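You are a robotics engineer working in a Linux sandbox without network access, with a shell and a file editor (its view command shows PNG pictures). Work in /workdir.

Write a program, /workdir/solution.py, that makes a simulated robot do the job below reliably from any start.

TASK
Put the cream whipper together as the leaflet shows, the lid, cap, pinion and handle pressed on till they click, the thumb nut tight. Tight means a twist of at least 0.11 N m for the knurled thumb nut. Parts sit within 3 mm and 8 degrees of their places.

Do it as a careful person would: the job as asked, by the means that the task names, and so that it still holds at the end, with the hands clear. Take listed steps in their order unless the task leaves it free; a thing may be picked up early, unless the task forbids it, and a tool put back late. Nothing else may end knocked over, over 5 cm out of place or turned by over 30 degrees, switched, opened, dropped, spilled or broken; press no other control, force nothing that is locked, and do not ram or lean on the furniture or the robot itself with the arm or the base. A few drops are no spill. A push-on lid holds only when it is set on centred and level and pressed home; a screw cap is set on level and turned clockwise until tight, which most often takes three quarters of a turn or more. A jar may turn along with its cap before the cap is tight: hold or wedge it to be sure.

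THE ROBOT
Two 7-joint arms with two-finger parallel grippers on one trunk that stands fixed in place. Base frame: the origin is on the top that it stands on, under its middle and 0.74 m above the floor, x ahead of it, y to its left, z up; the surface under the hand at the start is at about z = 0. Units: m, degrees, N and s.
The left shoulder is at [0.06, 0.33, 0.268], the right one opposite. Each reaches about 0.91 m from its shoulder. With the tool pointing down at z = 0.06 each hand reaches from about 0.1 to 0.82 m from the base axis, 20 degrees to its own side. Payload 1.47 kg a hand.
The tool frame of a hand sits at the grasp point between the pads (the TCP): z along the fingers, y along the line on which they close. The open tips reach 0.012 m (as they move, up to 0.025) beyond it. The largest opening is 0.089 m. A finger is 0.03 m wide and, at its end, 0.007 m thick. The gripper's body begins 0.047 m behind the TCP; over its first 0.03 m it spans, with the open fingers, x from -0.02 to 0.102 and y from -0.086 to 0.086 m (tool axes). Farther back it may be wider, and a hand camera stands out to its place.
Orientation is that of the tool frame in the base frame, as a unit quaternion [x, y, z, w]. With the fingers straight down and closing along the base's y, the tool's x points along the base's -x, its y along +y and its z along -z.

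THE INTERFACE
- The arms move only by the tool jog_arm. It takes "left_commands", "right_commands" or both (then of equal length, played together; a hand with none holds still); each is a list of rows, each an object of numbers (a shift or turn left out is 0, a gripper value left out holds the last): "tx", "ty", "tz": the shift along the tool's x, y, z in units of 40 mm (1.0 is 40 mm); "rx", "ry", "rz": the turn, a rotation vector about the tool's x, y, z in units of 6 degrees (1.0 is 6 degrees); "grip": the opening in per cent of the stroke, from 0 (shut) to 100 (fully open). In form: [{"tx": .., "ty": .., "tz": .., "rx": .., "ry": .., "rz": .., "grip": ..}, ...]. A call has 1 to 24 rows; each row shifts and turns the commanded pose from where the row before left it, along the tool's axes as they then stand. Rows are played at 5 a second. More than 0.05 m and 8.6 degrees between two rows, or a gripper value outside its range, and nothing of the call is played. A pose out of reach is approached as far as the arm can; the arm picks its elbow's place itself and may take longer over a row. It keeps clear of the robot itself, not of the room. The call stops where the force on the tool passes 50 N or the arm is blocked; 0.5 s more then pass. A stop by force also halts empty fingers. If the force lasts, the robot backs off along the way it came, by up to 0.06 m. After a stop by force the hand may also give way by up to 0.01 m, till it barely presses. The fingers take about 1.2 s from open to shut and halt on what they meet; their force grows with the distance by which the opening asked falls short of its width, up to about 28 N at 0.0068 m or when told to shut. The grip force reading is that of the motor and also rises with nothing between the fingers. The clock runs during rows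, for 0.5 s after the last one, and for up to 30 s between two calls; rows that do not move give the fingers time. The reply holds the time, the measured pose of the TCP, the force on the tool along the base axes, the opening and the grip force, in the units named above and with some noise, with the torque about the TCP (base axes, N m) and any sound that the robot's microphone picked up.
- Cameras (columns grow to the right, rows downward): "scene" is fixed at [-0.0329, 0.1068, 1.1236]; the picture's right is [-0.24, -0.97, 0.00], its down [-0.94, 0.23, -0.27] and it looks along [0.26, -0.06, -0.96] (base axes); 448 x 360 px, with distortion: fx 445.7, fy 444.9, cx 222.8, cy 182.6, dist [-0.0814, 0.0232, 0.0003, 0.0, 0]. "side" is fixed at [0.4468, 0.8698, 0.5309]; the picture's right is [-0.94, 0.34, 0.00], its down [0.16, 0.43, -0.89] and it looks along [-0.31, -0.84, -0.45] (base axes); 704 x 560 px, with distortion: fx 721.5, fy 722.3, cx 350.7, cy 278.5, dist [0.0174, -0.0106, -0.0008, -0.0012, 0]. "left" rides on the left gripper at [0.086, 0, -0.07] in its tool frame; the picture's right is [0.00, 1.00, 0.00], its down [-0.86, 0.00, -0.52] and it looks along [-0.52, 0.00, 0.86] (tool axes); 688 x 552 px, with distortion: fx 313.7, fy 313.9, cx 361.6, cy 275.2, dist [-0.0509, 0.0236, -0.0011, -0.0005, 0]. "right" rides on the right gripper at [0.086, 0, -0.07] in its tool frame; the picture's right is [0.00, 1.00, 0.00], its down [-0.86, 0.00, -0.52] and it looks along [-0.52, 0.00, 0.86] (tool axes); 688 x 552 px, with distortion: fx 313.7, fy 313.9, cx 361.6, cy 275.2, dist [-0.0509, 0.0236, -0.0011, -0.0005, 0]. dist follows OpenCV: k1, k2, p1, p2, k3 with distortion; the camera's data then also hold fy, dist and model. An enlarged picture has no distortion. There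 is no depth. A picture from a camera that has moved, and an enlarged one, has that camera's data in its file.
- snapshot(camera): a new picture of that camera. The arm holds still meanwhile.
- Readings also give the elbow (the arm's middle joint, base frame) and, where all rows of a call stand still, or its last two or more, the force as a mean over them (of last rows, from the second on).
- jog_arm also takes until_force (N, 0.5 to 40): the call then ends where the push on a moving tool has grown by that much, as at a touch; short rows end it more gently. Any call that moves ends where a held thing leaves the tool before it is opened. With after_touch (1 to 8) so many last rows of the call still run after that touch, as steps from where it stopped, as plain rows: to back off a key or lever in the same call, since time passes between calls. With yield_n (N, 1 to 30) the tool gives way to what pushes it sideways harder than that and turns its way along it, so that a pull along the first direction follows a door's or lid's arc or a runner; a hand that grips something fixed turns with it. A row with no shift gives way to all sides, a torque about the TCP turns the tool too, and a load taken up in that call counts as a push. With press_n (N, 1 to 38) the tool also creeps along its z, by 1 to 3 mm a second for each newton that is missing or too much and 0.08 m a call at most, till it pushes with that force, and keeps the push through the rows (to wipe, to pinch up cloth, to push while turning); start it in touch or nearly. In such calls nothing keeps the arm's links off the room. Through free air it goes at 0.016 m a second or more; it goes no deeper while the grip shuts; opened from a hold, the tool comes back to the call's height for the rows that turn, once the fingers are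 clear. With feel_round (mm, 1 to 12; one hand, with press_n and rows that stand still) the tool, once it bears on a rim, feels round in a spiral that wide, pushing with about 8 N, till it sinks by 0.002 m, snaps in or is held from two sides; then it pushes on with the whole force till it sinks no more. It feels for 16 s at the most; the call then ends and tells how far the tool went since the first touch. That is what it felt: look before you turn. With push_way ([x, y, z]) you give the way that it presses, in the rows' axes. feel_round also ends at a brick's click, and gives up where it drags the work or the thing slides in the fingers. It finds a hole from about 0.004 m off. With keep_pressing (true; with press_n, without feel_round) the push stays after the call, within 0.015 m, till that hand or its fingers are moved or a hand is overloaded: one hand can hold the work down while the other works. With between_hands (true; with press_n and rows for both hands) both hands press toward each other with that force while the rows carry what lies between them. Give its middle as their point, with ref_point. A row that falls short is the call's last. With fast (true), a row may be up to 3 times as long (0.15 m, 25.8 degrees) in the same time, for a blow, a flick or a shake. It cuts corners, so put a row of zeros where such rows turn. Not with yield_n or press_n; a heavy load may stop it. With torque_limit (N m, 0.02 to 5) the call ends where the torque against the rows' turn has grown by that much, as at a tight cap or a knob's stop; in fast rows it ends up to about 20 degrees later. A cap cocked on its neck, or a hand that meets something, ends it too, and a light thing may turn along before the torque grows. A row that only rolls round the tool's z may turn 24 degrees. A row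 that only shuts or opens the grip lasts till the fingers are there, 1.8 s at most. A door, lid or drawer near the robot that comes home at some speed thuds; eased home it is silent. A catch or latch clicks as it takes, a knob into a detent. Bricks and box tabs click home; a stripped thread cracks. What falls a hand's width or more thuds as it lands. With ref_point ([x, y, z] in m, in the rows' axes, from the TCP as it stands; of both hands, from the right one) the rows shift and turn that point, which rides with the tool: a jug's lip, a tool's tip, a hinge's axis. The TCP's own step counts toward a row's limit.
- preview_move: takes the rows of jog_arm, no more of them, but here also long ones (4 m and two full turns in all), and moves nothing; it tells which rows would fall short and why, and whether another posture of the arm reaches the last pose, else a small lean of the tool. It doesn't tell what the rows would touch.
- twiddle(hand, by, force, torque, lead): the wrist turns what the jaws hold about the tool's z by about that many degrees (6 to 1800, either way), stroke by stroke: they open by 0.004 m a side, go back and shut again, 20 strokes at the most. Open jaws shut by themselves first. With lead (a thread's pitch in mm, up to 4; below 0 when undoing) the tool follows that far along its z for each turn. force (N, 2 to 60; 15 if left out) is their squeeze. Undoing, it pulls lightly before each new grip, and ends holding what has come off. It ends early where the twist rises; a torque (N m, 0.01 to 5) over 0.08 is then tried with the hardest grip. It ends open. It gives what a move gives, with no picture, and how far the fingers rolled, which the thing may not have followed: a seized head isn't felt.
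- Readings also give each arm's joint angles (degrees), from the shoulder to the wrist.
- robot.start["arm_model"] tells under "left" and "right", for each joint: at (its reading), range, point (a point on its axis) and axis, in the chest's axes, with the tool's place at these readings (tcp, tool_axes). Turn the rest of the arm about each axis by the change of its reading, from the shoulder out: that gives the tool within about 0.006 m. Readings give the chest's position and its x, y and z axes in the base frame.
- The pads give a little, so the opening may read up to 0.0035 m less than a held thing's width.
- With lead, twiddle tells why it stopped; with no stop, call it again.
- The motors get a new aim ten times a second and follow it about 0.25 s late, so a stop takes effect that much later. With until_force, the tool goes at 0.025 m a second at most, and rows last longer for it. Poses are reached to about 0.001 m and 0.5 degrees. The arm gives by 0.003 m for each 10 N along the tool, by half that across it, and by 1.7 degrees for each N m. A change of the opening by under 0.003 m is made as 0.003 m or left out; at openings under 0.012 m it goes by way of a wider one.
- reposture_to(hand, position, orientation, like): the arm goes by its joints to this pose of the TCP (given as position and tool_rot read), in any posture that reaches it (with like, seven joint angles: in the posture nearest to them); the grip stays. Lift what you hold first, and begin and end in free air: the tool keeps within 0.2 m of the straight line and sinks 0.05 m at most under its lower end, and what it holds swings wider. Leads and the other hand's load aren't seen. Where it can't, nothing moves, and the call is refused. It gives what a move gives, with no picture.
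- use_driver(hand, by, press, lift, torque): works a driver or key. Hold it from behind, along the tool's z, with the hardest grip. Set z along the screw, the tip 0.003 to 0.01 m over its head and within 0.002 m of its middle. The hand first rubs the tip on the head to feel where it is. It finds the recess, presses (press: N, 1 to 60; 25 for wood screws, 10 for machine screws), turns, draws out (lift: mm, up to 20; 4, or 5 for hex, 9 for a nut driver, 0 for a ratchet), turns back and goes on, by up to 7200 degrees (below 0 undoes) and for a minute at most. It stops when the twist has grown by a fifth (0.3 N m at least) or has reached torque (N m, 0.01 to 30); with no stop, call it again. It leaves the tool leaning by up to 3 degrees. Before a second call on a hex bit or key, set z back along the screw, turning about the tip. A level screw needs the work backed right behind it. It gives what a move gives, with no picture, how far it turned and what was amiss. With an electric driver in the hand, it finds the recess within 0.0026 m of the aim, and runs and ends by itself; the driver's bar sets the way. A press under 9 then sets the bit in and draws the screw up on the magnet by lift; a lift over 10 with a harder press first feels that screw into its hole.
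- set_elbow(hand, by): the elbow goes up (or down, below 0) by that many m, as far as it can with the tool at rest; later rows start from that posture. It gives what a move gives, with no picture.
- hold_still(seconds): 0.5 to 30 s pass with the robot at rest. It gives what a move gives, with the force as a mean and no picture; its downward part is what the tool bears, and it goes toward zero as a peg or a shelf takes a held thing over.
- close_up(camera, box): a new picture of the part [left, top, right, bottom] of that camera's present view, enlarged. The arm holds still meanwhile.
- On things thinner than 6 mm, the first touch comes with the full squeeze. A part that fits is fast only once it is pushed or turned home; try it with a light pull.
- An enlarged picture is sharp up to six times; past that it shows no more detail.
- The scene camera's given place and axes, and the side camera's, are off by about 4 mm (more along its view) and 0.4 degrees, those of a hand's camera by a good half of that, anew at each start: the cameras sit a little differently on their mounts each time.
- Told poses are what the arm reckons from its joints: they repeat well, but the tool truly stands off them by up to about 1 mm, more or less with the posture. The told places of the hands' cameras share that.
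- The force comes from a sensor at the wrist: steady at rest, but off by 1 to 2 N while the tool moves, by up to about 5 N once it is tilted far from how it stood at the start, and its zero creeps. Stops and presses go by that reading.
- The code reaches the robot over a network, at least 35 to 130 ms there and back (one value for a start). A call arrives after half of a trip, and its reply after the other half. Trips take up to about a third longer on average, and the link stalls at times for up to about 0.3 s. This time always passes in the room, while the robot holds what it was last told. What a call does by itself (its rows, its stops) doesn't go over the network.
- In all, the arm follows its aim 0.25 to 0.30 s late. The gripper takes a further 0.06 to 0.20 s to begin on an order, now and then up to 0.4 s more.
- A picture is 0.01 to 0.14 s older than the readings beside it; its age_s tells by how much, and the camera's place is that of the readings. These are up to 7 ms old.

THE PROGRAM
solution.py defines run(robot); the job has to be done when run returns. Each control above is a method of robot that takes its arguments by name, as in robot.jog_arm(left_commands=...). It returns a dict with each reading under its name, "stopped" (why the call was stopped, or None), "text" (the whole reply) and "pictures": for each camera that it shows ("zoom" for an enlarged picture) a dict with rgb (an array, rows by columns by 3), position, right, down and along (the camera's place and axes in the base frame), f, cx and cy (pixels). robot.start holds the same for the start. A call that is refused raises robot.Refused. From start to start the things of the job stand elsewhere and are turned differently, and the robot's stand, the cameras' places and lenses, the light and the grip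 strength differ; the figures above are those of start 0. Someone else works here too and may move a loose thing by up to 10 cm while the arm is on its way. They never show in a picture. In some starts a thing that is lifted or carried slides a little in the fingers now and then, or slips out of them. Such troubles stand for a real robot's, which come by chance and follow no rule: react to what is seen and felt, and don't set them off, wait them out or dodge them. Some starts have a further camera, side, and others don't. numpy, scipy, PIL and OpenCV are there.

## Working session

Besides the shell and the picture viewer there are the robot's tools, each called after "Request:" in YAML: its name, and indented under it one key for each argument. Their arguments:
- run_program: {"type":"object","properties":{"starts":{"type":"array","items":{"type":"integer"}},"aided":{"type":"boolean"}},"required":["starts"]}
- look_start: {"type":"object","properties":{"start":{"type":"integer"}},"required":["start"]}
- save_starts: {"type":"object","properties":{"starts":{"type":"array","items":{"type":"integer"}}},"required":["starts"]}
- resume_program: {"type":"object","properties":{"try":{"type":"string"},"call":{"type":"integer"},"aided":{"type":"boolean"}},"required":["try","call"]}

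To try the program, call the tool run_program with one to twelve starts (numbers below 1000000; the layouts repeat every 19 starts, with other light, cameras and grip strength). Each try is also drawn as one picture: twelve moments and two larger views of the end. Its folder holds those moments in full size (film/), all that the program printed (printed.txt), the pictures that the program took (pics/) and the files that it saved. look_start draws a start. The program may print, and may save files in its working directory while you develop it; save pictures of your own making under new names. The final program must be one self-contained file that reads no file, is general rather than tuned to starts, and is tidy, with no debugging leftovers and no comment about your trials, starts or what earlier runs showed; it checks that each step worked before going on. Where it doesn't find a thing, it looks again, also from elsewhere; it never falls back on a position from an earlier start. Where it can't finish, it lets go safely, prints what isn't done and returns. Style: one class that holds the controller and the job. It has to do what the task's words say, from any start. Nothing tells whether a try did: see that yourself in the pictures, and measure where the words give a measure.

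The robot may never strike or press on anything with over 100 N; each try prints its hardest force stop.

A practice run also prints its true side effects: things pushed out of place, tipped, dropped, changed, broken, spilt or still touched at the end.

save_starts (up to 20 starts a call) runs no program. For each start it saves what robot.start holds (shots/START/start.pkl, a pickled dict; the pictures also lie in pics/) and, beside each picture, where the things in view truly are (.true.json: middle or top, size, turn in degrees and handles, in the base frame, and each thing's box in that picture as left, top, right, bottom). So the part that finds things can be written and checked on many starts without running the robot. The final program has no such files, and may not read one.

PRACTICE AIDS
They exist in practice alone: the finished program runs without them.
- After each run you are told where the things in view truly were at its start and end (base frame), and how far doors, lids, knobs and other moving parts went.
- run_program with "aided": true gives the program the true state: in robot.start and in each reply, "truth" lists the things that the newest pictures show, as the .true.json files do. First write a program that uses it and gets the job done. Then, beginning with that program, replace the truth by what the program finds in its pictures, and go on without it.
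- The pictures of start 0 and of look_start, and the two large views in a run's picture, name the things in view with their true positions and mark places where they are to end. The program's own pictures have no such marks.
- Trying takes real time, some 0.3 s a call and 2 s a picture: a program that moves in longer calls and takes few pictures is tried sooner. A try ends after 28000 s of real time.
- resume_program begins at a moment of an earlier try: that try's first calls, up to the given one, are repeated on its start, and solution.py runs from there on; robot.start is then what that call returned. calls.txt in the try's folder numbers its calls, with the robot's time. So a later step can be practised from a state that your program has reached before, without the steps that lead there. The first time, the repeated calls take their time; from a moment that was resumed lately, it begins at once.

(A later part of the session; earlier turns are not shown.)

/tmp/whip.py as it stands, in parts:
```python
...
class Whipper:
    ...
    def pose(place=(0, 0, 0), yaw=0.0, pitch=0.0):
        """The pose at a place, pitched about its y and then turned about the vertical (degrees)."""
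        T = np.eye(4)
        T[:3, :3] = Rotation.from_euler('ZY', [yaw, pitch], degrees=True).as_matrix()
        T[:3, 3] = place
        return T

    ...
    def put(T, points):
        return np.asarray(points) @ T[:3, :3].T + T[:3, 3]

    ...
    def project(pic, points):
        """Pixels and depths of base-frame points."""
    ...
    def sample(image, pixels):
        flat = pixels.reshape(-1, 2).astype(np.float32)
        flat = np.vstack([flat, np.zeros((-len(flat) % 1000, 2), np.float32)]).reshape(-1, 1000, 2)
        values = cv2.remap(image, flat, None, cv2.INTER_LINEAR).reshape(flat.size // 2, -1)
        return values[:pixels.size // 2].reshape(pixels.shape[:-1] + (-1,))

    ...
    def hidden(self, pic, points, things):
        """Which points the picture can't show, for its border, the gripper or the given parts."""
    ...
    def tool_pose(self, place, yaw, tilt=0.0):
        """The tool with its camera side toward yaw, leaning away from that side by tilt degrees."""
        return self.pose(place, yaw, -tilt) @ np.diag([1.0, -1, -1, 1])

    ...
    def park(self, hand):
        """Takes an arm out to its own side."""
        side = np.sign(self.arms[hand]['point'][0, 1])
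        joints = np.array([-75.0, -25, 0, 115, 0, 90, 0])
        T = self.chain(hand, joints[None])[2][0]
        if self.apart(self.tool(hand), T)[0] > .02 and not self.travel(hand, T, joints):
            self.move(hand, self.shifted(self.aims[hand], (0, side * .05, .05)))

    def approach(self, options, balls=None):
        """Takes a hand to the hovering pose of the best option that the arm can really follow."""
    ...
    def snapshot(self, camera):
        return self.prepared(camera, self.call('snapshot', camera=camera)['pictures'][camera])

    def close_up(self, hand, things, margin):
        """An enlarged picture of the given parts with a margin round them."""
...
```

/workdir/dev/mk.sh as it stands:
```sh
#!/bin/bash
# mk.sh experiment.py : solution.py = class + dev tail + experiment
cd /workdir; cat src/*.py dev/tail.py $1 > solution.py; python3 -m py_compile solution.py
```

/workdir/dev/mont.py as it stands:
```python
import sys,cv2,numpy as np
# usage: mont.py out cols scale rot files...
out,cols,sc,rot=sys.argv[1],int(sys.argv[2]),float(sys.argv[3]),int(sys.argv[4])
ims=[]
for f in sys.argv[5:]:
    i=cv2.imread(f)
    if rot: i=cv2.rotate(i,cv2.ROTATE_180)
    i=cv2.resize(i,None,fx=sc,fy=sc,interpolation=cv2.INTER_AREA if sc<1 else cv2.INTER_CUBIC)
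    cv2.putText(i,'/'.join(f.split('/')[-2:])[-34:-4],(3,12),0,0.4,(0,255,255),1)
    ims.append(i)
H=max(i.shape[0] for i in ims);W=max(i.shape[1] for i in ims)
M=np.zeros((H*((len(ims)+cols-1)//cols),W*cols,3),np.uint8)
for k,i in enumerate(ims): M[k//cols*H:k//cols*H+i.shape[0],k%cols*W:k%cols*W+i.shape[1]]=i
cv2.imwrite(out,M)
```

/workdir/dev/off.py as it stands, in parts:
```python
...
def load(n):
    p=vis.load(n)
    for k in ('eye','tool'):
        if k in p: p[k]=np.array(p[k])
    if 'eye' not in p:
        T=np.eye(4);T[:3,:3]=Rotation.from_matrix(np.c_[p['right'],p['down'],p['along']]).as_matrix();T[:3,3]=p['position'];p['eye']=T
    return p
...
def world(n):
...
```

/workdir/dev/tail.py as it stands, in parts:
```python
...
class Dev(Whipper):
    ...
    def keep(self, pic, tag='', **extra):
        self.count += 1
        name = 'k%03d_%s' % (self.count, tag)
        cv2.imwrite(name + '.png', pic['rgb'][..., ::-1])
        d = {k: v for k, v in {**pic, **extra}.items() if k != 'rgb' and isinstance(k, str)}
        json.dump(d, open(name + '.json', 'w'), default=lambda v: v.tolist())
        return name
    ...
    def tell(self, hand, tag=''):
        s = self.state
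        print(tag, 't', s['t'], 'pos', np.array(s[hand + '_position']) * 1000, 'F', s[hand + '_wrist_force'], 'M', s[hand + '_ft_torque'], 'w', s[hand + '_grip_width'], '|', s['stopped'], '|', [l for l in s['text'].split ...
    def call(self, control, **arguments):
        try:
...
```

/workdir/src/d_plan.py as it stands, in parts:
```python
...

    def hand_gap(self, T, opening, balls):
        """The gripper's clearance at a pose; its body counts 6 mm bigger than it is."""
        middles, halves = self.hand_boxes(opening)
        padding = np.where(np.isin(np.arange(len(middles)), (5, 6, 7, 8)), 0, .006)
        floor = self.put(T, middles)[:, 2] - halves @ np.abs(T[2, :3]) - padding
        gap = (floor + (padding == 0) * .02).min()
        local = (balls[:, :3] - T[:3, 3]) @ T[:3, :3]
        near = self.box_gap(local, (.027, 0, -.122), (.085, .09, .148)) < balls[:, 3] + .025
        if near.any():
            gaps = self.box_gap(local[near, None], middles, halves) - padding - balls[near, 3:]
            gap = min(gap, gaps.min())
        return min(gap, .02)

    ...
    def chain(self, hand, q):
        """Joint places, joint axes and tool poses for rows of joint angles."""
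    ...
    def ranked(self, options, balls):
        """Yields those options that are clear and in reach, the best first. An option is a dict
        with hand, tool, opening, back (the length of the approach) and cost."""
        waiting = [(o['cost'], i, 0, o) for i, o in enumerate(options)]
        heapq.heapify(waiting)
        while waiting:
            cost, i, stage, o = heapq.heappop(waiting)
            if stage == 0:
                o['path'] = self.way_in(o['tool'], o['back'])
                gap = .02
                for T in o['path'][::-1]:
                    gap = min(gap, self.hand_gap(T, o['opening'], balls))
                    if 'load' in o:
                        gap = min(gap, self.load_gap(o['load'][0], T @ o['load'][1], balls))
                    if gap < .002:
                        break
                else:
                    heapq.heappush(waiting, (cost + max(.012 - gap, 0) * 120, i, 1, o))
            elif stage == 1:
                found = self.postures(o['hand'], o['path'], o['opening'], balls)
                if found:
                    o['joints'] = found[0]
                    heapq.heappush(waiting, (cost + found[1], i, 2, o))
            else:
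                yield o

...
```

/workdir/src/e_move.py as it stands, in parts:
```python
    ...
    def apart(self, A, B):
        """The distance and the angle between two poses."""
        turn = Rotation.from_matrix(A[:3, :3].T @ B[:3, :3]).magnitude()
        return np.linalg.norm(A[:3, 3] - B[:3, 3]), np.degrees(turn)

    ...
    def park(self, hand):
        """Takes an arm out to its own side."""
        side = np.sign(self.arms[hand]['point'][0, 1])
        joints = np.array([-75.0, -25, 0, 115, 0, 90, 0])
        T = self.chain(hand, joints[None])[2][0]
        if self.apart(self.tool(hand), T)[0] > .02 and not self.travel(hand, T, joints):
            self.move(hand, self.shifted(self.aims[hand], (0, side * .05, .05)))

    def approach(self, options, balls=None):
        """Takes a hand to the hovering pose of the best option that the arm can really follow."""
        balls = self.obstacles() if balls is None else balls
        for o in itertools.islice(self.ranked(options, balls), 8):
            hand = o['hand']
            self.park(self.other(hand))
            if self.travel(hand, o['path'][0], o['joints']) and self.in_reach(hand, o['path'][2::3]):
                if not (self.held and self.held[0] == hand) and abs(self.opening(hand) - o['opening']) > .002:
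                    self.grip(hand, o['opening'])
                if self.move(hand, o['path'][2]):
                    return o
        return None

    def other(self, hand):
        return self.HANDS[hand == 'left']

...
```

```bash
cd /workdir && python3 - <<'EOF'
s=open('src/d_plan.py').read()
s=s.replace("""        waiting = [(o['cost'], i, 0, o) for i, o in enumerate(options)]
        heapq.heapify(waiting)
        while waiting:
            cost, i, stage, o = heapq.heappop(waiting)
""","""        waiting = [(o['cost'], i, 0, o) for i, o in enumerate(options)]
        heapq.heapify(waiting)
        around = {hand: np.vstack([balls, self.idle_arm(self.other(hand))]) for hand in self.HANDS}
        while waiting:
            cost, i, stage, o = heapq.heappop(waiting)
            balls = around[o['hand']]
""")
s=s.replace("""    def hand_gap(self""","""    def idle_arm(self, hand):
        \"\"\"Balls over the room that the robot keeps free round a parked arm.\"\"\"
        x, y = self.arms[hand]['point'][0, :2]
        return [(x, y, z, r) for z, r in ((.05, .08), (.15, .09), (.27, .135), (.38, .1), (.48, .09), (.57, .09))]

    def hand_gap(self""",1)
open('src/d_plan.py','w').write(s)
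s=open('src/e_move.py').read()
s=s.replace("joints = np.array([-75.0, -25, 0, 115, 0, 90, 0])","joints = np.array([-75.0, -5, 0, 105, 0, 85, 0])")
s=s.replace("""        for o in itertools.islice(self.ranked(options, balls), 8):
            hand = o['hand']
""","""        tried = []
        for o in self.ranked(options, balls):
            hand = o['hand']
            alike = [other for other in tried if other['hand'] == hand]
            if len(alike) > 5 or any(d < .02 and a < 25 for d, a in (self.apart(o['tool'], t['tool']) for t in alike)):
                continue
            tried.append(o)
""")
open('src/e_move.py','w').write(s)
s=open('dev/tail.py').read()
s=s.replace("not l.startswith(('left_', 'right_', 'chest', 't:'))]\n        if control","not l.startswith(('left_', 'right_', 'chest', 't:', 'left joints', 'right joints'))]\n        if control")
open('dev/tail.py','w').write(s)
EOF
cat > dev/t.py <<'EOF'
from off import *
w=world(1)
q=np.array([[-75.0, -5, 0, 105, 0, 85, 0]])
p,a,T=w.chain('left',q); print(p[0],T[0])
EOF
python3 dev/t.py; bash dev/mk.sh dev/e8.py
```

```text
[[0.06 0.33 0.27]
 [0.06 0.33 0.27]
 [0.05 0.31 0.56]
 [0.07 0.36 0.56]
 [0.16 0.69 0.58]
 [0.16 0.69 0.58]
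 [0.17 0.76 0.48]] [[ 0.26  0.97 -0.02  0.17]
 [ 0.96 -0.26 -0.08  0.75]
 [-0.09  0.   -1.    0.33]
 [ 0.    0.    0.    1.  ]]
```

Request:
run_program:
  starts: [1]
  aided: true

```text
start 1: the program crashed; ended at 88 s after 63 calls; force stops 0; side effects: none; picture: runs/012_start1/film.png
truly, at the start (base frame, m): whipper jar middle [0.296, 0.096, 0.055], turned 125.0 degrees; wooden dasher middle [0.221, 0.271, 0.062], turned -87.0 degrees; rubber sealing ring middle [0.271, 0.428, 0.004], turned 175.0 degrees; black spacer middle [0.154, 0.082, 0.005], turned 160.0 degrees; crank wheel middle [0.123, -0.014, 0.012], turned -84.0 degrees; whipper lid middle [0.308, -0.087, 0.028], turned -165.0 degrees; strainer cap middle [0.458, -0.112, 0.009], turned -171.0 degrees; brass pinion middle [0.348, 0.24, 0.01], turned -156.0 degrees; knurled thumb nut middle [0.454, 0.009, 0.008], turned 91.0 degrees; crank handle middle [0.083, 0.101, 0.009], turned 124.0 degrees; whipper leaflet middle [0.608, 0.083, 0.133], turned -93.0 degrees
truly, at the end (base frame, m): whipper jar middle [0.296, 0.096, 0.055], turned 125.0 degrees; wooden dasher middle [0.172, 0.247, 0.062], turned -91.0 degrees; rubber sealing ring middle [0.271, 0.428, 0.004], turned 175.0 degrees; black spacer middle [0.154, 0.082, 0.005], turned 160.0 degrees; crank wheel middle [0.123, -0.014, 0.012], turned -84.0 degrees; whipper lid middle [0.308, -0.087, 0.028], turned -165.0 degrees; strainer cap middle [0.458, -0.112, 0.009], turned -171.0 degrees; brass pinion middle [0.348, 0.24, 0.01], turned -156.0 degrees; knurled thumb nut middle [0.454, 0.009, 0.008], turned 91.0 degrees; crank handle middle [0.083, 0.101, 0.009], turned 124.0 degrees; whipper leaflet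 middle [0.608, 0.083, 0.133], turned -93.0 degrees
k001_calibrate_ring share 0.92 at [270.52 428.47  -0.55] lean 0.1 yaw 175.0
k002_calibrate_ring share 0.92 at [271.92 426.77  -0.13] lean 0.0 yaw 175.0
k003_calibrate_ring share 0.91 at [272.95 428.59  -0.33] lean 0.0 yaw 175.0
k004_calibrate_ring share 0.92 at [272.81 428.65   0.  ] lean 0.1 yaw 175.0
k005_calibrate_ring share 0.93 at [271.64 426.79   0.05] lean 0.0 yaw 175.0
k006_calibrate_ring share 0.94 at [270.42 428.85  -0.19] lean 0.1 yaw 175.0
calibration left [ 0.94 -0.81 -0.74] [ 0.02 -0.05 -0.04] [-0.03 -0.12 -0.36  0.12  0.04  0.06  0.16 -0.16 -0.14 -0.08 -0.    0.2  -0.02  0.11  0.24 -0.16  0.13  0.  ]
k007_calibrate_lid share 0.87 at [305.95 -84.45  -2.27] lean 0.1 yaw -164.7
k008_calibrate_lid share 0.88 at [305.66 -90.25  -1.97] lean 0.1 yaw -164.6
k009_calibrate_lid share 0.85 at [310.78 -87.3   -2.15] lean 0.1 yaw -164.7
k010_calibrate_lid share 0.90 at [310.47 -86.12  -2.08] lean 0.1 yaw -164.6
k011_calibrate_lid share 0.88 at [305.93 -90.37  -1.79] lean 0.0 yaw -164.6
k012_calibrate_lid share 0.89 at [305.53 -84.36  -2.11] lean 0.1 yaw -164.6
calibration right [ 2.51 -1.08 -2.83] [-0.13  0.07 -0.  ] [ 0.14 -0.09 -0.2  -0.03 -0.1   0.09  0.02  0.03 -0.09 -0.14  0.07 -0.01 -0.02 -0.04  0.26  0.02  0.14 -0.04]
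k013_measure_dasher share 0.15 at [218.42 265.3    0.02] lean 0.0 yaw -79.5
Traceback (most recent call last):
  File "solution.py", line 902, in run
    hand, T, seat, o = bring(w, name)
                       ~~~~~^^^^^^^^^
  File "solution.py", line 887, in bring
    o = w.pick(name, w.top_grasps(name)); hand = o['hand']
  File "solution.py", line 820, in pick
    raise self.Setback(f'the {name} is not where it was')
<run_path>.Whipper.Setback: the dasher is not where it was
```

```bash
cd /workdir && cat > dev/e10.py <<'EOF'
def run(robot):
    w = Dev(robot)
    w.scenery['roof'] = np.array([(x, y, .25, .017) for x in np.arange(.38, .8, .03) for y in np.arange(-.4, .5, .03)])
    w.park('left'); w.park('right')
    p = w.snapshot('scene'); w.keep(p, 'scene', truth=w.state['truth'])
    for hand, side in (('left', 1), ('right', -1)):
        for x, y, z, yaw in ((.30, .32, .34, 0), (.27, .05, .34, 0)):
            o = w.approach([dict(hand=hand, tool=w.tool_pose((x, y * side, z), yaw + d, 28), opening=.089, back=0, cost=abs(d) / 30) for d in range(-30, 31, 15)])
            if not o: print('none', hand, x, y); continue
            p = w.snapshot(hand); w.keep(p, 'wide', truth=w.state['truth'], hand=hand)
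EOF
bash dev/mk.sh dev/e10.py
```

```text
(no output)
```

Request:
run_program:
  starts: [0]
  aided: true

```text
start 0: the program ran to its end; ended at 25 s after 20 calls; force stops 0; side effects: none; picture: runs/013_start0/film.png
truly, at the start (base frame, m): whipper jar middle [0.316, 0.116, 0.055], turned 81.0 degrees; wooden dasher middle [0.133, 0.176, 0.062], turned 81.0 degrees; rubber sealing ring middle [0.197, 0.333, 0.004], turned -69.0 degrees; black spacer middle [0.206, 0.087, 0.005], turned -172.0 degrees; crank wheel middle [0.168, -0.042, 0.012], turned -123.0 degrees; whipper lid middle [0.305, -0.137, 0.028], turned 20.0 degrees; strainer cap middle [0.307, -0.278, 0.009], turned -74.0 degrees; brass pinion middle [0.156, -0.169, 0.01], turned -134.0 degrees; knurled thumb nut middle [0.439, -0.376, 0.008], turned 3.0 degrees; crank handle middle [0.107, 0.043, 0.009], turned 142.0 degrees; whipper leaflet middle [0.563, -0.02, 0.133], turned -87.0 degrees
truly, at the end (base frame, m): whipper jar middle [0.316, 0.116, 0.055], turned 81.0 degrees; wooden dasher middle [0.133, 0.176, 0.062], turned 81.0 degrees; rubber sealing ring middle [0.197, 0.333, 0.004], turned -69.0 degrees; black spacer middle [0.206, 0.087, 0.005], turned -172.0 degrees; crank wheel middle [0.168, -0.042, 0.012], turned -123.0 degrees; whipper lid middle [0.305, -0.137, 0.028], turned 20.0 degrees; strainer cap middle [0.307, -0.278, 0.009], turned -74.0 degrees; brass pinion middle [0.156, -0.169, 0.01], turned -134.0 degrees; knurled thumb nut middle [0.439, -0.376, 0.008], turned 3.0 degrees; crank handle middle [0.107, 0.043, 0.009], turned 142.0 degrees; whipper leaflet middle [0.563, -0.02, 0.133], turned -87.0 degrees
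```

```bash
cd /workdir && python3 dev/mont.py v/a.png 3 0.9 1 runs/013_start0/k00*.png; python3 -c "
import json;d=json.load(open('runs/013_start0/k002_wide.json'));print(d['truth'][:2], d['position'])"
```

```text
[{'name': 'whipper jar', 'centre': [0.316, 0.116, 0.055], 'size': [0.116, 0.116, 0.109], 'yaw': 81.0, 'tilt': 0, 'foot_top_z': [0.0, 0.109]}, {'name': 'wooden dasher', 'centre': [0.133, 0.176, 0.062], 'size': [0.076, 0.076, 0.123], 'yaw': 81.0, 'tilt': 0, 'foot_top_z': [0.0, 0.123]}] [0.3412, 0.3211, 0.4413]
```

View /workdir/v/a.png

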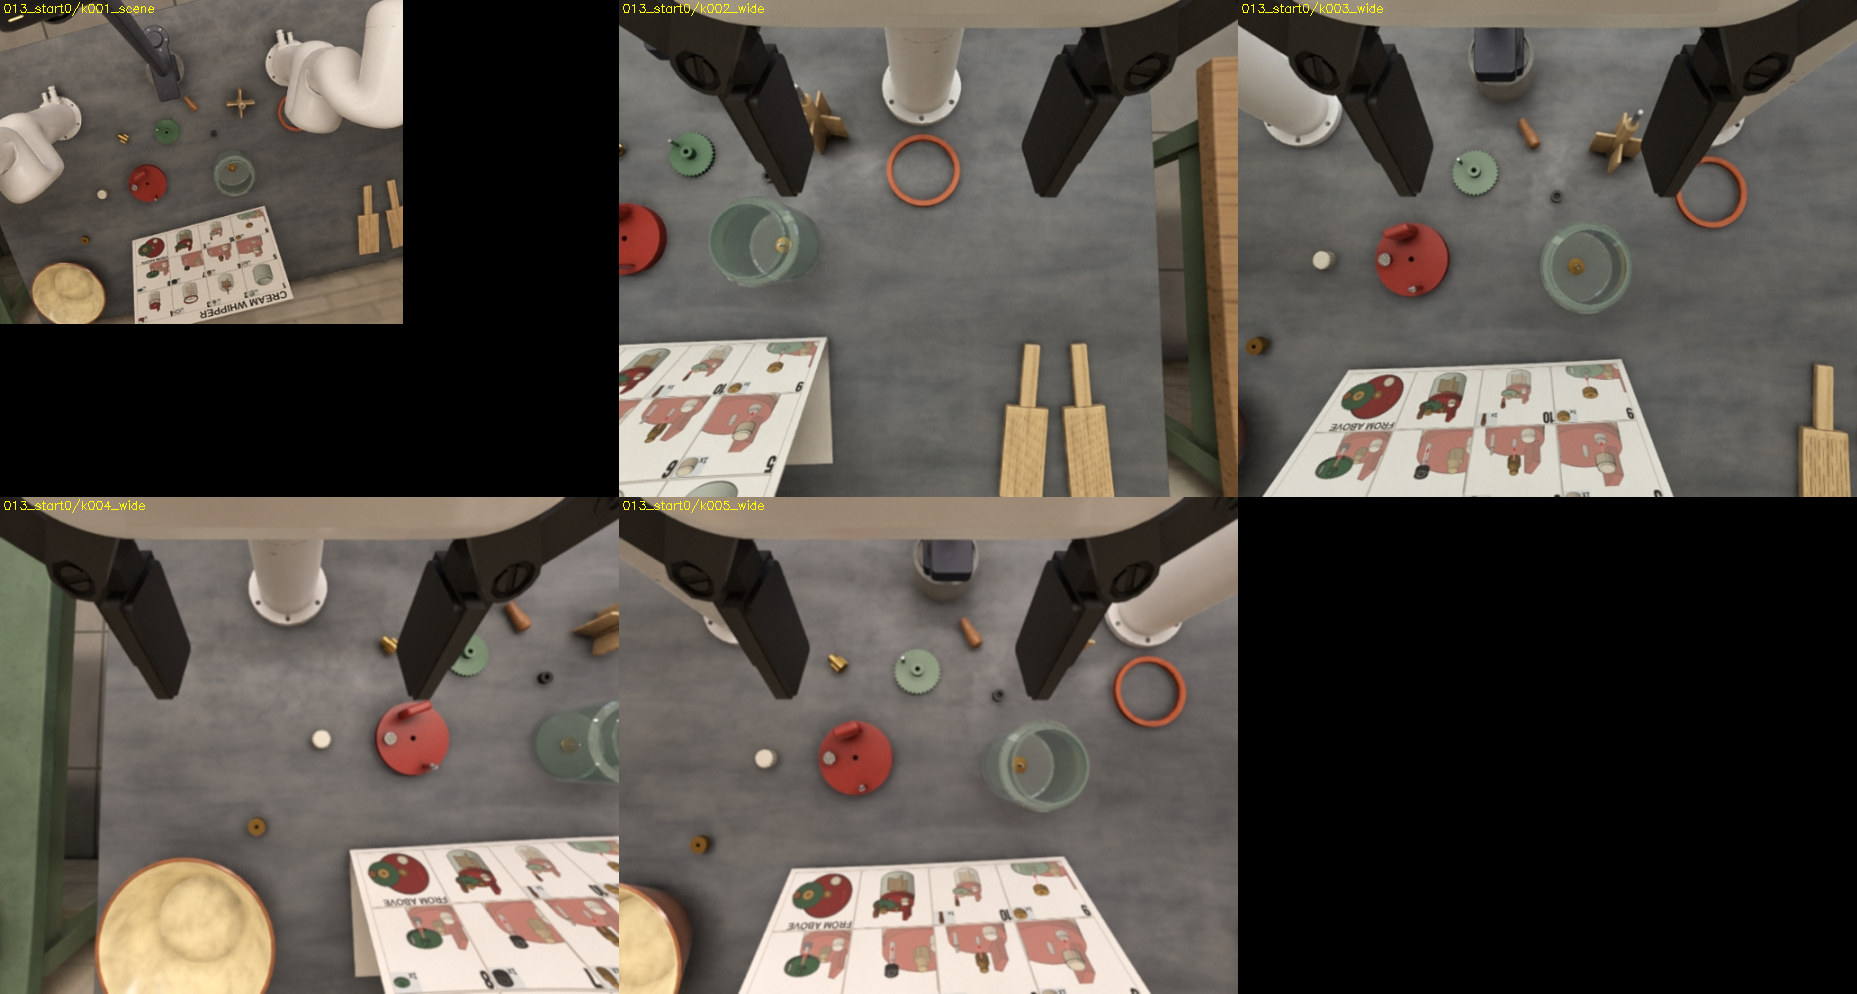

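```bash
cd /workdir && cat > dev/e10.py <<'EOF'
def run(robot):
    w = Dev(robot)
    w.scenery['roof'] = np.array([(x, y, .25, .017) for x in np.arange(.38, .8, .03) for y in np.arange(-.4, .5, .03)])
    w.park('left'); w.park('right')
    p = w.snapshot('scene'); w.keep(p, 'scene', truth=w.state['truth'])
    for hand, side in (('left', 1), ('right', -1)):
        for x, y, z, yaw in ((.30, .34, .34, 0), (.27, .05 if side > 0 else .1, .34, 0)):
            o = w.approach([dict(hand=hand, tool=w.tool_pose((x, y * side, z), yaw + d, 28), opening=.089, back=0, cost=abs(d) / 30) for d in range(-30, 31, 15)])
            if not o: print('none', hand, x, y); continue
            p = w.snapshot(hand); tr = w.state['truth']; w.keep(p, 'wide', truth=tr, hand=hand)
            for t in tr:
                n = t['name'].split()[-1]
                if n in w.TURNED and abs(t['centre'][1] - y * side) < .17:
                    T = w.pose([*t['centre'][:2], 0])
                    w.keep(w.close_up(hand, [(n, T)], .03), 'zoom_' + n, truth=t, hand=hand)
EOF
bash dev/mk.sh dev/e10.py
```

```text
(no output)
```

Request:
run_program:
  starts: [19,20,21,22,23,24,25,26,27,28]
  aided: true

```text
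start 19: the program ran to its end; ended at 28 s after 33 calls; force stops 0; side effects: none; picture: runs/014_start19/film.png
truly, at the start (base frame, m): whipper jar middle [0.316, 0.116, 0.055], turned 81.0 degrees; wooden dasher middle [0.133, 0.176, 0.062], turned 81.0 degrees; rubber sealing ring middle [0.197, 0.333, 0.004], turned -69.0 degrees; black spacer middle [0.206, 0.087, 0.005], turned -172.0 degrees; crank wheel middle [0.168, -0.042, 0.012], turned -123.0 degrees; whipper lid middle [0.306, -0.137, 0.028], turned 20.0 degrees; strainer cap middle [0.307, -0.278, 0.009], turned -74.0 degrees; brass pinion middle [0.156, -0.169, 0.01], turned -133.0 degrees; knurled thumb nut middle [0.44, -0.376, 0.008], turned 3.0 degrees; crank handle middle [0.107, 0.043, 0.009], turned 142.0 degrees; whipper leaflet middle [0.563, -0.02, 0.133], turned -87.0 degrees; cream pancheon middle [0.582, -0.46, 0.04], turned -90.0 degrees
truly, at the end (base frame, m): whipper jar middle [0.316, 0.116, 0.055], turned 81.0 degrees; wooden dasher middle [0.133, 0.176, 0.062], turned 81.0 degrees; rubber sealing ring middle [0.197, 0.333, 0.004], turned -69.0 degrees; black spacer middle [0.206, 0.087, 0.005], turned -172.0 degrees; crank wheel middle [0.168, -0.042, 0.012], turned -123.0 degrees; whipper lid middle [0.306, -0.137, 0.028], turned 20.0 degrees; strainer cap middle [0.307, -0.278, 0.009], turned -74.0 degrees; brass pinion middle [0.156, -0.169, 0.01], turned -133.0 degrees; knurled thumb nut middle [0.44, -0.376, 0.008], turned 3.0 degrees; crank handle middle [0.107, 0.043, 0.009], turned 142.0 degrees; whipper leaflet middle [0.563, -0.02, 0.133], turned -87.0 degrees

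start 20: the program ran to its end; ended at 26 s after 34 calls; force stops 0; side effects: none; picture: runs/014_start20/film.png
truly, at the start (base frame, m): whipper jar middle [0.296, 0.096, 0.055], turned 125.0 degrees; wooden dasher middle [0.221, 0.271, 0.062], turned -87.0 degrees; rubber sealing ring middle [0.271, 0.428, 0.004], turned 175.0 degrees; black spacer middle [0.154, 0.082, 0.005], turned 160.0 degrees; crank wheel middle [0.123, -0.014, 0.012], turned -84.0 degrees; whipper lid middle [0.308, -0.087, 0.028], turned -165.0 degrees; strainer cap middle [0.458, -0.111, 0.009], turned -171.0 degrees; brass pinion middle [0.348, 0.24, 0.01], turned -156.0 degrees; knurled thumb nut middle [0.454, 0.009, 0.008], turned 91.0 degrees; crank handle middle [0.083, 0.101, 0.009], turned 124.0 degrees; whipper leaflet middle [0.608, 0.083, 0.133], turned -93.0 degrees
truly, at the end (base frame, m): whipper jar middle [0.296, 0.096, 0.055], turned 125.0 degrees; wooden dasher middle [0.221, 0.271, 0.062], turned -87.0 degrees; rubber sealing ring middle [0.271, 0.428, 0.004], turned 175.0 degrees; black spacer middle [0.154, 0.082, 0.005], turned 160.0 degrees; crank wheel middle [0.123, -0.014, 0.012], turned -84.0 degrees; whipper lid middle [0.308, -0.087, 0.028], turned -165.0 degrees; strainer cap middle [0.458, -0.111, 0.009], turned -171.0 degrees; brass pinion middle [0.348, 0.24, 0.01], turned -156.0 degrees; knurled thumb nut middle [0.454, 0.009, 0.008], turned 91.0 degrees; crank handle middle [0.083, 0.101, 0.009], turned 124.0 degrees

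start 21: the program ran to its end; ended at 27 s after 32 calls; force stops 0; side effects: none; picture: runs/014_start21/film.png
truly, at the start (base frame, m): whipper jar middle [0.033, 0.16, 0.055], turned 58.0 degrees; wooden dasher middle [0.223, 0.346, 0.062], turned 103.0 degrees; rubber sealing ring middle [0.27, 0.519, 0.004], turned 100.0 degrees; black spacer middle [0.339, 0.03, 0.005], turned -170.0 degrees; crank wheel middle [0.195, -0.239, 0.012], turned 166.0 degrees; whipper lid middle [0.292, 0.125, 0.028], turned -6.0 degrees; strainer cap middle [0.118, -0.074, 0.009], turned 126.0 degrees; brass pinion middle [0.086, 0.427, 0.01], turned 97.0 degrees; knurled thumb nut middle [0.168, 0.151, 0.008], turned 111.0 degrees; crank handle middle [0.204, 0.229, 0.009], turned -177.0 degrees; whipper leaflet middle [0.512, 0.164, 0.133], turned -91.0 degrees
truly, at the end (base frame, m): whipper jar middle [0.033, 0.16, 0.055], turned 58.0 degrees; wooden dasher middle [0.223, 0.346, 0.062], turned 103.0 degrees; rubber sealing ring middle [0.27, 0.519, 0.004], turned 100.0 degrees; black spacer middle [0.339, 0.03, 0.005], turned -170.0 degrees; crank wheel middle [0.195, -0.239, 0.012], turned 166.0 degrees; whipper lid middle [0.292, 0.125, 0.028], turned -6.0 degrees; strainer cap middle [0.118, -0.074, 0.009], turned 126.0 degrees; brass pinion middle [0.086, 0.427, 0.01], turned 97.0 degrees; knurled thumb nut middle [0.168, 0.151, 0.008], turned 111.0 degrees; crank handle middle [0.204, 0.229, 0.009], turned -177.0 degrees; whipper leaflet middle [0.512, 0.164, 0.133], turned -91.0 degrees

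start 22: the program ran to its end; ended at 28 s after 37 calls; force stops 0; side effects: none; picture: runs/014_start22/film.png
truly, at the start (base frame, m): whipper jar middle [0.205, 0.067, 0.055], turned -144.0 degrees; wooden dasher middle [0.38, 0.193, 0.062], turned -57.0 degrees; rubber sealing ring middle [0.464, 0.404, 0.004], turned -83.0 degrees; black spacer middle [0.275, -0.053, 0.005], turned -165.0 degrees; crank wheel middle [0.483, -0.37, 0.012], turned 14.0 degrees; whipper lid middle [0.321, -0.21, 0.028], turned -6.0 degrees; strainer cap middle [0.338, -0.399, 0.009], turned 8.0 degrees; brass pinion middle [0.4, 0.017, 0.01], turned 72.0 degrees; knurled thumb nut middle [0.47, -0.056, 0.008], turned -47.0 degrees; crank handle middle [0.198, 0.238, 0.009], turned 117.0 degrees; whipper leaflet middle [0.663, -0.037, 0.133], turned -84.0 degrees; cream pancheon middle [0.682, -0.46, 0.04], turned -90.0 degrees
truly, at the end (base frame, m): whipper jar middle [0.205, 0.067, 0.055], turned -144.0 degrees; wooden dasher middle [0.38, 0.193, 0.062], turned -57.0 degrees; rubber sealing ring middle [0.464, 0.404, 0.004], turned -83.0 degrees; black spacer middle [0.275, -0.053, 0.005], turned -165.0 degrees; crank wheel middle [0.483, -0.37, 0.012], turned 14.0 degrees; whipper lid middle [0.321, -0.21, 0.028], turned -6.0 degrees; strainer cap middle [0.338, -0.399, 0.009], turned 8.0 degrees; brass pinion middle [0.4, 0.017, 0.01], turned 72.0 degrees; knurled thumb nut middle [0.47, -0.056, 0.008], turned -47.0 degrees; crank handle middle [0.198, 0.238, 0.009], turned 117.0 degrees

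start 23: the program ran to its end; ended at 27 s after 35 calls; force stops 0; side effects: none; picture: runs/014_start23/film.png
truly, at the start (base frame, m): whipper jar middle [0.386, 0.112, 0.055], turned 115.0 degrees; wooden dasher middle [0.344, 0.308, 0.062], turned -82.0 degrees; rubber sealing ring middle [0.377, 0.482, 0.004], turned 126.0 degrees; black spacer middle [0.214, 0.029, 0.005], turned 105.0 degrees; crank wheel middle [0.279, -0.278, 0.012], turned 28.0 degrees; whipper lid middle [0.38, -0.156, 0.028], turned -3.0 degrees; strainer cap middle [0.394, -0.005, 0.009], turned 122.0 degrees; brass pinion middle [0.149, 0.069, 0.01], turned -133.0 degrees; knurled thumb nut middle [0.202, -0.034, 0.008], turned 1.0 degrees; crank handle middle [0.265, 0.154, 0.009], turned 133.0 degrees; whipper leaflet middle [0.63, 0.18, 0.133], turned -97.0 degrees
truly, at the end (base frame, m): whipper jar middle [0.386, 0.112, 0.055], turned 115.0 degrees; wooden dasher middle [0.344, 0.308, 0.062], turned -82.0 degrees; rubber sealing ring middle [0.377, 0.482, 0.004], turned 126.0 degrees; black spacer middle [0.214, 0.029, 0.005], turned 105.0 degrees; crank wheel middle [0.279, -0.278, 0.012], turned 28.0 degrees; whipper lid middle [0.38, -0.156, 0.028], turned -3.0 degrees; strainer cap middle [0.394, -0.005, 0.009], turned 122.0 degrees; brass pinion middle [0.149, 0.069, 0.01], turned -133.0 degrees; knurled thumb nut middle [0.202, -0.034, 0.008], turned 1.0 degrees; crank handle middle [0.265, 0.154, 0.009], turned 133.0 degrees

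start 24: the program ran to its end; ended at 25 s after 35 calls; force stops 0; side effects: none; picture: runs/014_start24/film.png
truly, at the start (base frame, m): whipper jar middle [0.408, 0.105, 0.055], turned 89.0 degrees; wooden dasher middle [0.388, 0.243, 0.062], turned 53.0 degrees; rubber sealing ring middle [0.376, 0.424, 0.004], turned 66.0 degrees; black spacer middle [0.408, -0.014, 0.005], turned 130.0 degrees; crank wheel middle [0.182, -0.241, 0.012], turned 130.0 degrees; whipper lid middle [0.401, -0.249, 0.028], turned -133.0 degrees; strainer cap middle [0.388, -0.418, 0.009], turned -97.0 degrees; brass pinion middle [0.185, 0.062, 0.01], turned -144.0 degrees; knurled thumb nut middle [0.345, 0.0, 0.008], turned -128.0 degrees; crank handle middle [0.271, 0.083, 0.009], turned -29.0 degrees; whipper leaflet middle [0.663, 0.041, 0.133], turned -105.0 degrees
truly, at the end (base frame, m): whipper jar middle [0.408, 0.105, 0.055], turned 89.0 degrees; wooden dasher middle [0.388, 0.243, 0.062], turned 53.0 degrees; rubber sealing ring middle [0.376, 0.424, 0.004], turned 66.0 degrees; black spacer middle [0.408, -0.014, 0.005], turned 130.0 degrees; crank wheel middle [0.182, -0.241, 0.012], turned 130.0 degrees; whipper lid middle [0.401, -0.249, 0.028], turned -133.0 degrees; strainer cap middle [0.388, -0.418, 0.009], turned -97.0 degrees; brass pinion middle [0.185, 0.062, 0.01], turned -144.0 degrees; knurled thumb nut middle [0.345, 0.0, 0.008], turned -128.0 degrees; crank handle middle [0.271, 0.083, 0.009], turned -29.0 degrees

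start 25: the program ran to its end; ended at 26 s after 34 calls; force stops 0; side effects: none; picture: runs/014_start25/film.png
truly, at the start (base frame, m): whipper jar middle [0.363, -0.069, 0.055], turned -165.0 degrees; wooden dasher middle [0.35, 0.146, 0.062], turned -98.0 degrees; rubber sealing ring middle [0.209, 0.47, 0.004], turned -44.0 degrees; black spacer middle [0.259, 0.196, 0.005], turned 165.0 degrees; crank wheel middle [0.223, -0.409, 0.012], turned 125.0 degrees; whipper lid middle [0.181, -0.011, 0.028], turned 162.0 degrees; strainer cap middle [0.222, -0.279, 0.009], turned -55.0 degrees; brass pinion middle [0.481, 0.351, 0.01], turned -159.0 degrees; knurled thumb nut middle [0.241, -0.164, 0.008], turned 168.0 degrees; crank handle middle [0.159, 0.114, 0.009], turned -168.0 degrees; whipper leaflet middle [0.58, -0.042, 0.133], turned -84.0 degrees; cream pancheon middle [0.632, -0.46, 0.04], turned -90.0 degrees
truly, at the end (base frame, m): whipper jar middle [0.363, -0.069, 0.055], turned -165.0 degrees; wooden dasher middle [0.35, 0.146, 0.062], turned -98.0 degrees; rubber sealing ring middle [0.209, 0.47, 0.004], turned -44.0 degrees; black spacer middle [0.259, 0.196, 0.005], turned 165.0 degrees; crank wheel middle [0.223, -0.409, 0.012], turned 125.0 degrees; whipper lid middle [0.181, -0.011, 0.028], turned 162.0 degrees; strainer cap middle [0.222, -0.279, 0.009], turned -55.0 degrees; brass pinion middle [0.481, 0.351, 0.01], turned -159.0 degrees; knurled thumb nut middle [0.241, -0.164, 0.008], turned 168.0 degrees; crank handle middle [0.159, 0.114, 0.009], turned -168.0 degrees; whipper leaflet middle [0.58, -0.042, 0.133], turned -84.0 degrees

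start 26: the program ran to its end; ended at 24 s after 33 calls; force stops 0; side effects: none; picture: runs/014_start26/film.png
truly, at the start (base frame, m): whipper jar middle [0.238, 0.138, 0.055], turned 66.0 degrees; wooden dasher middle [0.415, 0.139, 0.062], turned 79.0 degrees; rubber sealing ring middle [0.439, 0.369, 0.004], turned -76.0 degrees; black spacer middle [0.458, 0.008, 0.005], turned -3.0 degrees; crank wheel middle [0.3, -0.333, 0.012], turned -108.0 degrees; whipper lid middle [0.287, -0.096, 0.028], turned 93.0 degrees; strainer cap middle [0.398, -0.116, 0.009], turned 158.0 degrees; brass pinion middle [0.257, 0.298, 0.01], turned -14.0 degrees; knurled thumb nut middle [0.228, -0.218, 0.008], turned -37.0 degrees; crank handle middle [0.379, 0.516, 0.009], turned 16.0 degrees; whipper leaflet middle [0.673, 0.252, 0.133], turned -100.0 degrees
truly, at the end (base frame, m): whipper jar middle [0.238, 0.138, 0.055], turned 66.0 degrees; wooden dasher middle [0.415, 0.139, 0.062], turned 79.0 degrees; rubber sealing ring middle [0.439, 0.369, 0.004], turned -76.0 degrees; black spacer middle [0.458, 0.008, 0.005], turned -3.0 degrees; crank wheel middle [0.3, -0.333, 0.012], turned -108.0 degrees; whipper lid middle [0.287, -0.096, 0.028], turned 93.0 degrees; strainer cap middle [0.398, -0.116, 0.009], turned 158.0 degrees; brass pinion middle [0.257, 0.298, 0.01], turned -14.0 degrees; knurled thumb nut middle [0.228, -0.218, 0.008], turned -37.0 degrees; crank handle middle [0.379, 0.516, 0.009], turned 16.0 degrees

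start 27: the program ran to its end; ended at 28 s after 35 calls; force stops 0; side effects: none; picture: runs/014_start27/film.png
truly, at the start (base frame, m): whipper jar middle [0.284, -0.005, 0.055], turned -44.0 degrees; wooden dasher middle [0.398, 0.198, 0.062], turned -161.0 degrees; rubber sealing ring middle [0.45, 0.383, 0.004], turned -99.0 degrees; black spacer middle [0.493, -0.295, 0.005], turned -62.0 degrees; crank wheel middle [0.367, -0.367, 0.012], turned 160.0 degrees; whipper lid middle [0.333, -0.195, 0.028], turned -14.0 degrees; strainer cap middle [0.485, -0.028, 0.009], turned 151.0 degrees; brass pinion middle [0.225, 0.259, 0.01], turned 97.0 degrees; knurled thumb nut middle [0.208, -0.186, 0.008], turned 2.0 degrees; crank handle middle [0.247, 0.155, 0.009], turned 133.0 degrees; whipper leaflet middle [0.66, 0.184, 0.133], turned -93.0 degrees
truly, at the end (base frame, m): whipper jar middle [0.284, -0.005, 0.055], turned -44.0 degrees; wooden dasher middle [0.398, 0.198, 0.062], turned -161.0 degrees; rubber sealing ring middle [0.45, 0.383, 0.004], turned -99.0 degrees; black spacer middle [0.493, -0.295, 0.005], turned -62.0 degrees; crank wheel middle [0.367, -0.367, 0.012], turned 160.0 degrees; whipper lid middle [0.333, -0.195, 0.028], turned -14.0 degrees; strainer cap middle [0.485, -0.028, 0.009], turned 151.0 degrees; brass pinion middle [0.225, 0.259, 0.01], turned 97.0 degrees; knurled thumb nut middle [0.208, -0.186, 0.008], turned 2.0 degrees; crank handle middle [0.247, 0.155, 0.009], turned 133.0 degrees

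start 28: the program ran to its end; ended at 29 s after 37 calls; force stops 0; side effects: none; picture: runs/014_start28/film.png
truly, at the start (base frame, m): whipper jar middle [0.334, -0.041, 0.055], turned -6.0 degrees; wooden dasher middle [0.123, 0.202, 0.062], turned 166.0 degrees; rubber sealing ring middle [0.274, 0.218, 0.004], turned 129.0 degrees; black spacer middle [0.449, -0.089, 0.005], turned -61.0 degrees; crank wheel middle [0.23, -0.412, 0.012], turned 66.0 degrees; whipper lid middle [0.336, -0.233, 0.028], turned -35.0 degrees; strainer cap middle [0.387, -0.446, 0.009], turned 111.0 degrees; brass pinion middle [0.276, 0.058, 0.01], turned -35.0 degrees; knurled thumb nut middle [0.355, -0.37, 0.008], turned 175.0 degrees; crank handle middle [0.476, 0.009, 0.009], turned 5.0 degrees; cream pancheon middle [0.682, -0.56, 0.04], turned -90.0 degrees; whipper leaflet middle [0.647, -0.045, 0.133], turned -86.0 degrees
truly, at the end (base frame, m): whipper jar middle [0.334, -0.041, 0.055], turned -6.0 degrees; wooden dasher middle [0.123, 0.202, 0.062], turned 166.0 degrees; rubber sealing ring middle [0.274, 0.218, 0.004], turned 129.0 degrees; black spacer middle [0.449, -0.089, 0.005], turned -61.0 degrees; crank wheel middle [0.23, -0.412, 0.012], turned 66.0 degrees; whipper lid middle [0.336, -0.233, 0.028], turned -35.0 degrees; strainer cap middle [0.387, -0.446, 0.009], turned 111.0 degrees; brass pinion middle [0.276, 0.058, 0.01], turned -35.0 degrees; knurled thumb nut middle [0.355, -0.37, 0.008], turned 175.0 degrees; crank handle middle [0.476, 0.009, 0.009], turned 5.0 degrees
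```

```bash
cd /workdir && cat > dev/t.py <<'EOF'
from off import *
import collections
S=collections.defaultdict(list)
for s in range(19,29):
    w=world(s%19)
    for f in sorted(glob.glob(f'runs/014_start{s}/k*wide.png')):
        p=load(f)
        g=np.stack(np.meshgrid(np.arange(.12,.42,.01),np.arange(-.5,.55,.01),[0]),-1).reshape(-1,3)
        ok=~w.hidden(p,g,list(w.parts.items()))
        tones=np.log(p['rgb'].astype(np.float32)+8)
        tb=w.sample(tones,w.project(p,g[ok])[0]); t=np.median(tb,0)
        feat=lambda c:np.c_[(c-t).mean(1),(c-t)@[1,-1,0],(c-t)@[.5,.5,-1]]
        S['table'].append(feat(tb))
        for n,T in w.parts.items():
            P=w.put(T,w.skins[n]*[.9,.9,1] if n not in('ring',) else np.c_[53*np.cos(np.arange(60)),53*np.sin(np.arange(60)),np.full(60,6.5)]/1e3)
            ok=~w.hidden(p,P,[(k,v) for k,v in w.parts.items() if k!=n])
            if ok.mean()>.9: S[n].append(feat(w.sample(tones,w.project(p,P[ok])[0])))
        if s%3==0 and f[-12:-9]=='002': print(np.exp(t)-8)
for n,v in S.items():
    A=np.vstack(v); M=np.array([np.median(x,0) for x in v])
    print('%-7s'%n,len(v),'L',np.percentile(A[:,0],[5,25,50,75,95]),'a',np.percentile(A[:,1],[5,25,50,75,95]),'b',np.percentile(A[:,2],[5,25,50,75,95]),'| medians',M.min(0),M.max(0))
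EOF
python3 dev/t.py; python3 dev/mont.py v/a.png 4 0.68 1 runs/014_start21/k*wide.png runs/014_start26/k*wide.png runs/014_start24/k*wide.png
```

```text
[91.56 93.13 92.83]
[139.93 133.   130.81]
[95.1  91.93 91.  ]
table   40 L [-0.21 -0.06 -0.    0.05  0.14] a [-0.06 -0.01  0.    0.01  0.02] b [-0.02 -0.01 -0.    0.01  0.04] | medians [-0.   -0.   -0.01] [0. 0. 0.]
jar     24 L [-0.27 -0.14 -0.01  0.12  0.27] a [-0.12 -0.09 -0.08 -0.05 -0.01] b [-0.03  0.01  0.03  0.04  0.15] | medians [-0.18 -0.11 -0.04] [ 0.13 -0.05  0.04]
ring    18 L [-0.45 -0.06  0.02  0.06  0.13] a [0.38 0.51 0.55 0.59 0.65] b [0.37 0.57 0.61 0.66 0.74] | medians [-0.3   0.38  0.35] [0.12 0.61 0.68]
wheel   27 L [-0.71 -0.22  0.01  0.16  0.33] a [-0.35 -0.27 -0.17 -0.13 -0.09] b [0.05 0.07 0.09 0.13 0.18] | medians [-0.32 -0.34  0.06] [ 0.34 -0.11  0.18]
dasher  25 L [-0.72 -0.37 -0.13  0.09  0.36] a [0.06 0.16 0.2  0.23 0.27] b [0.11 0.34 0.41 0.48 0.54] | medians [-0.51  0.15  0.32] [0.1  0.26 0.52]
spacer  34 L [-1.59 -0.83 -0.57 -0.37 -0.1 ] a [-0.01  0.01  0.02  0.04  0.07] b [-0.01  0.01  0.03  0.05  0.09] | medians [-1.12 -0.1   0.01] [-0.19  0.04  0.06]
lid     30 L [-0.9  -0.34 -0.21 -0.06  0.29] a [0.13 0.59 0.75 0.86 1.02] b [0.11 0.36 0.47 0.56 0.68] | medians [-0.33  0.4   0.23] [0.28 0.87 0.58]
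cap     28 L [-0.19  0.33  0.59  0.68  0.74] a [-0.03  0.    0.02  0.03  0.06] b [0.01 0.05 0.07 0.09 0.14] | medians [ 0.08 -0.13 -0.  ] [0.81 0.04 0.11]
nut     32 L [-1.05 -0.41 -0.15  0.17  0.74] a [-0.04  0.1   0.2   0.26  0.32] b [0.01 0.34 0.64 0.76 0.94] | medians [-0.58 -0.04 -0.02] [0.8  0.28 0.83]
handle  26 L [-0.79 -0.33 -0.12  0.02  0.18] a [-0.    0.03  0.28  0.36  0.41] b [-0.01  0.04  0.39  0.58  0.68] | medians [-0.37  0.01  0.01] [0.11 0.37 0.6 ]
pinion  28 L [-1.04 -0.59 -0.32 -0.01  0.44] a [0.01 0.11 0.2  0.27 0.33] b [0.06 0.35 0.58 0.8  1.06] | medians [-0.67 -0.    0.17] [0.06 0.29 0.82]
```

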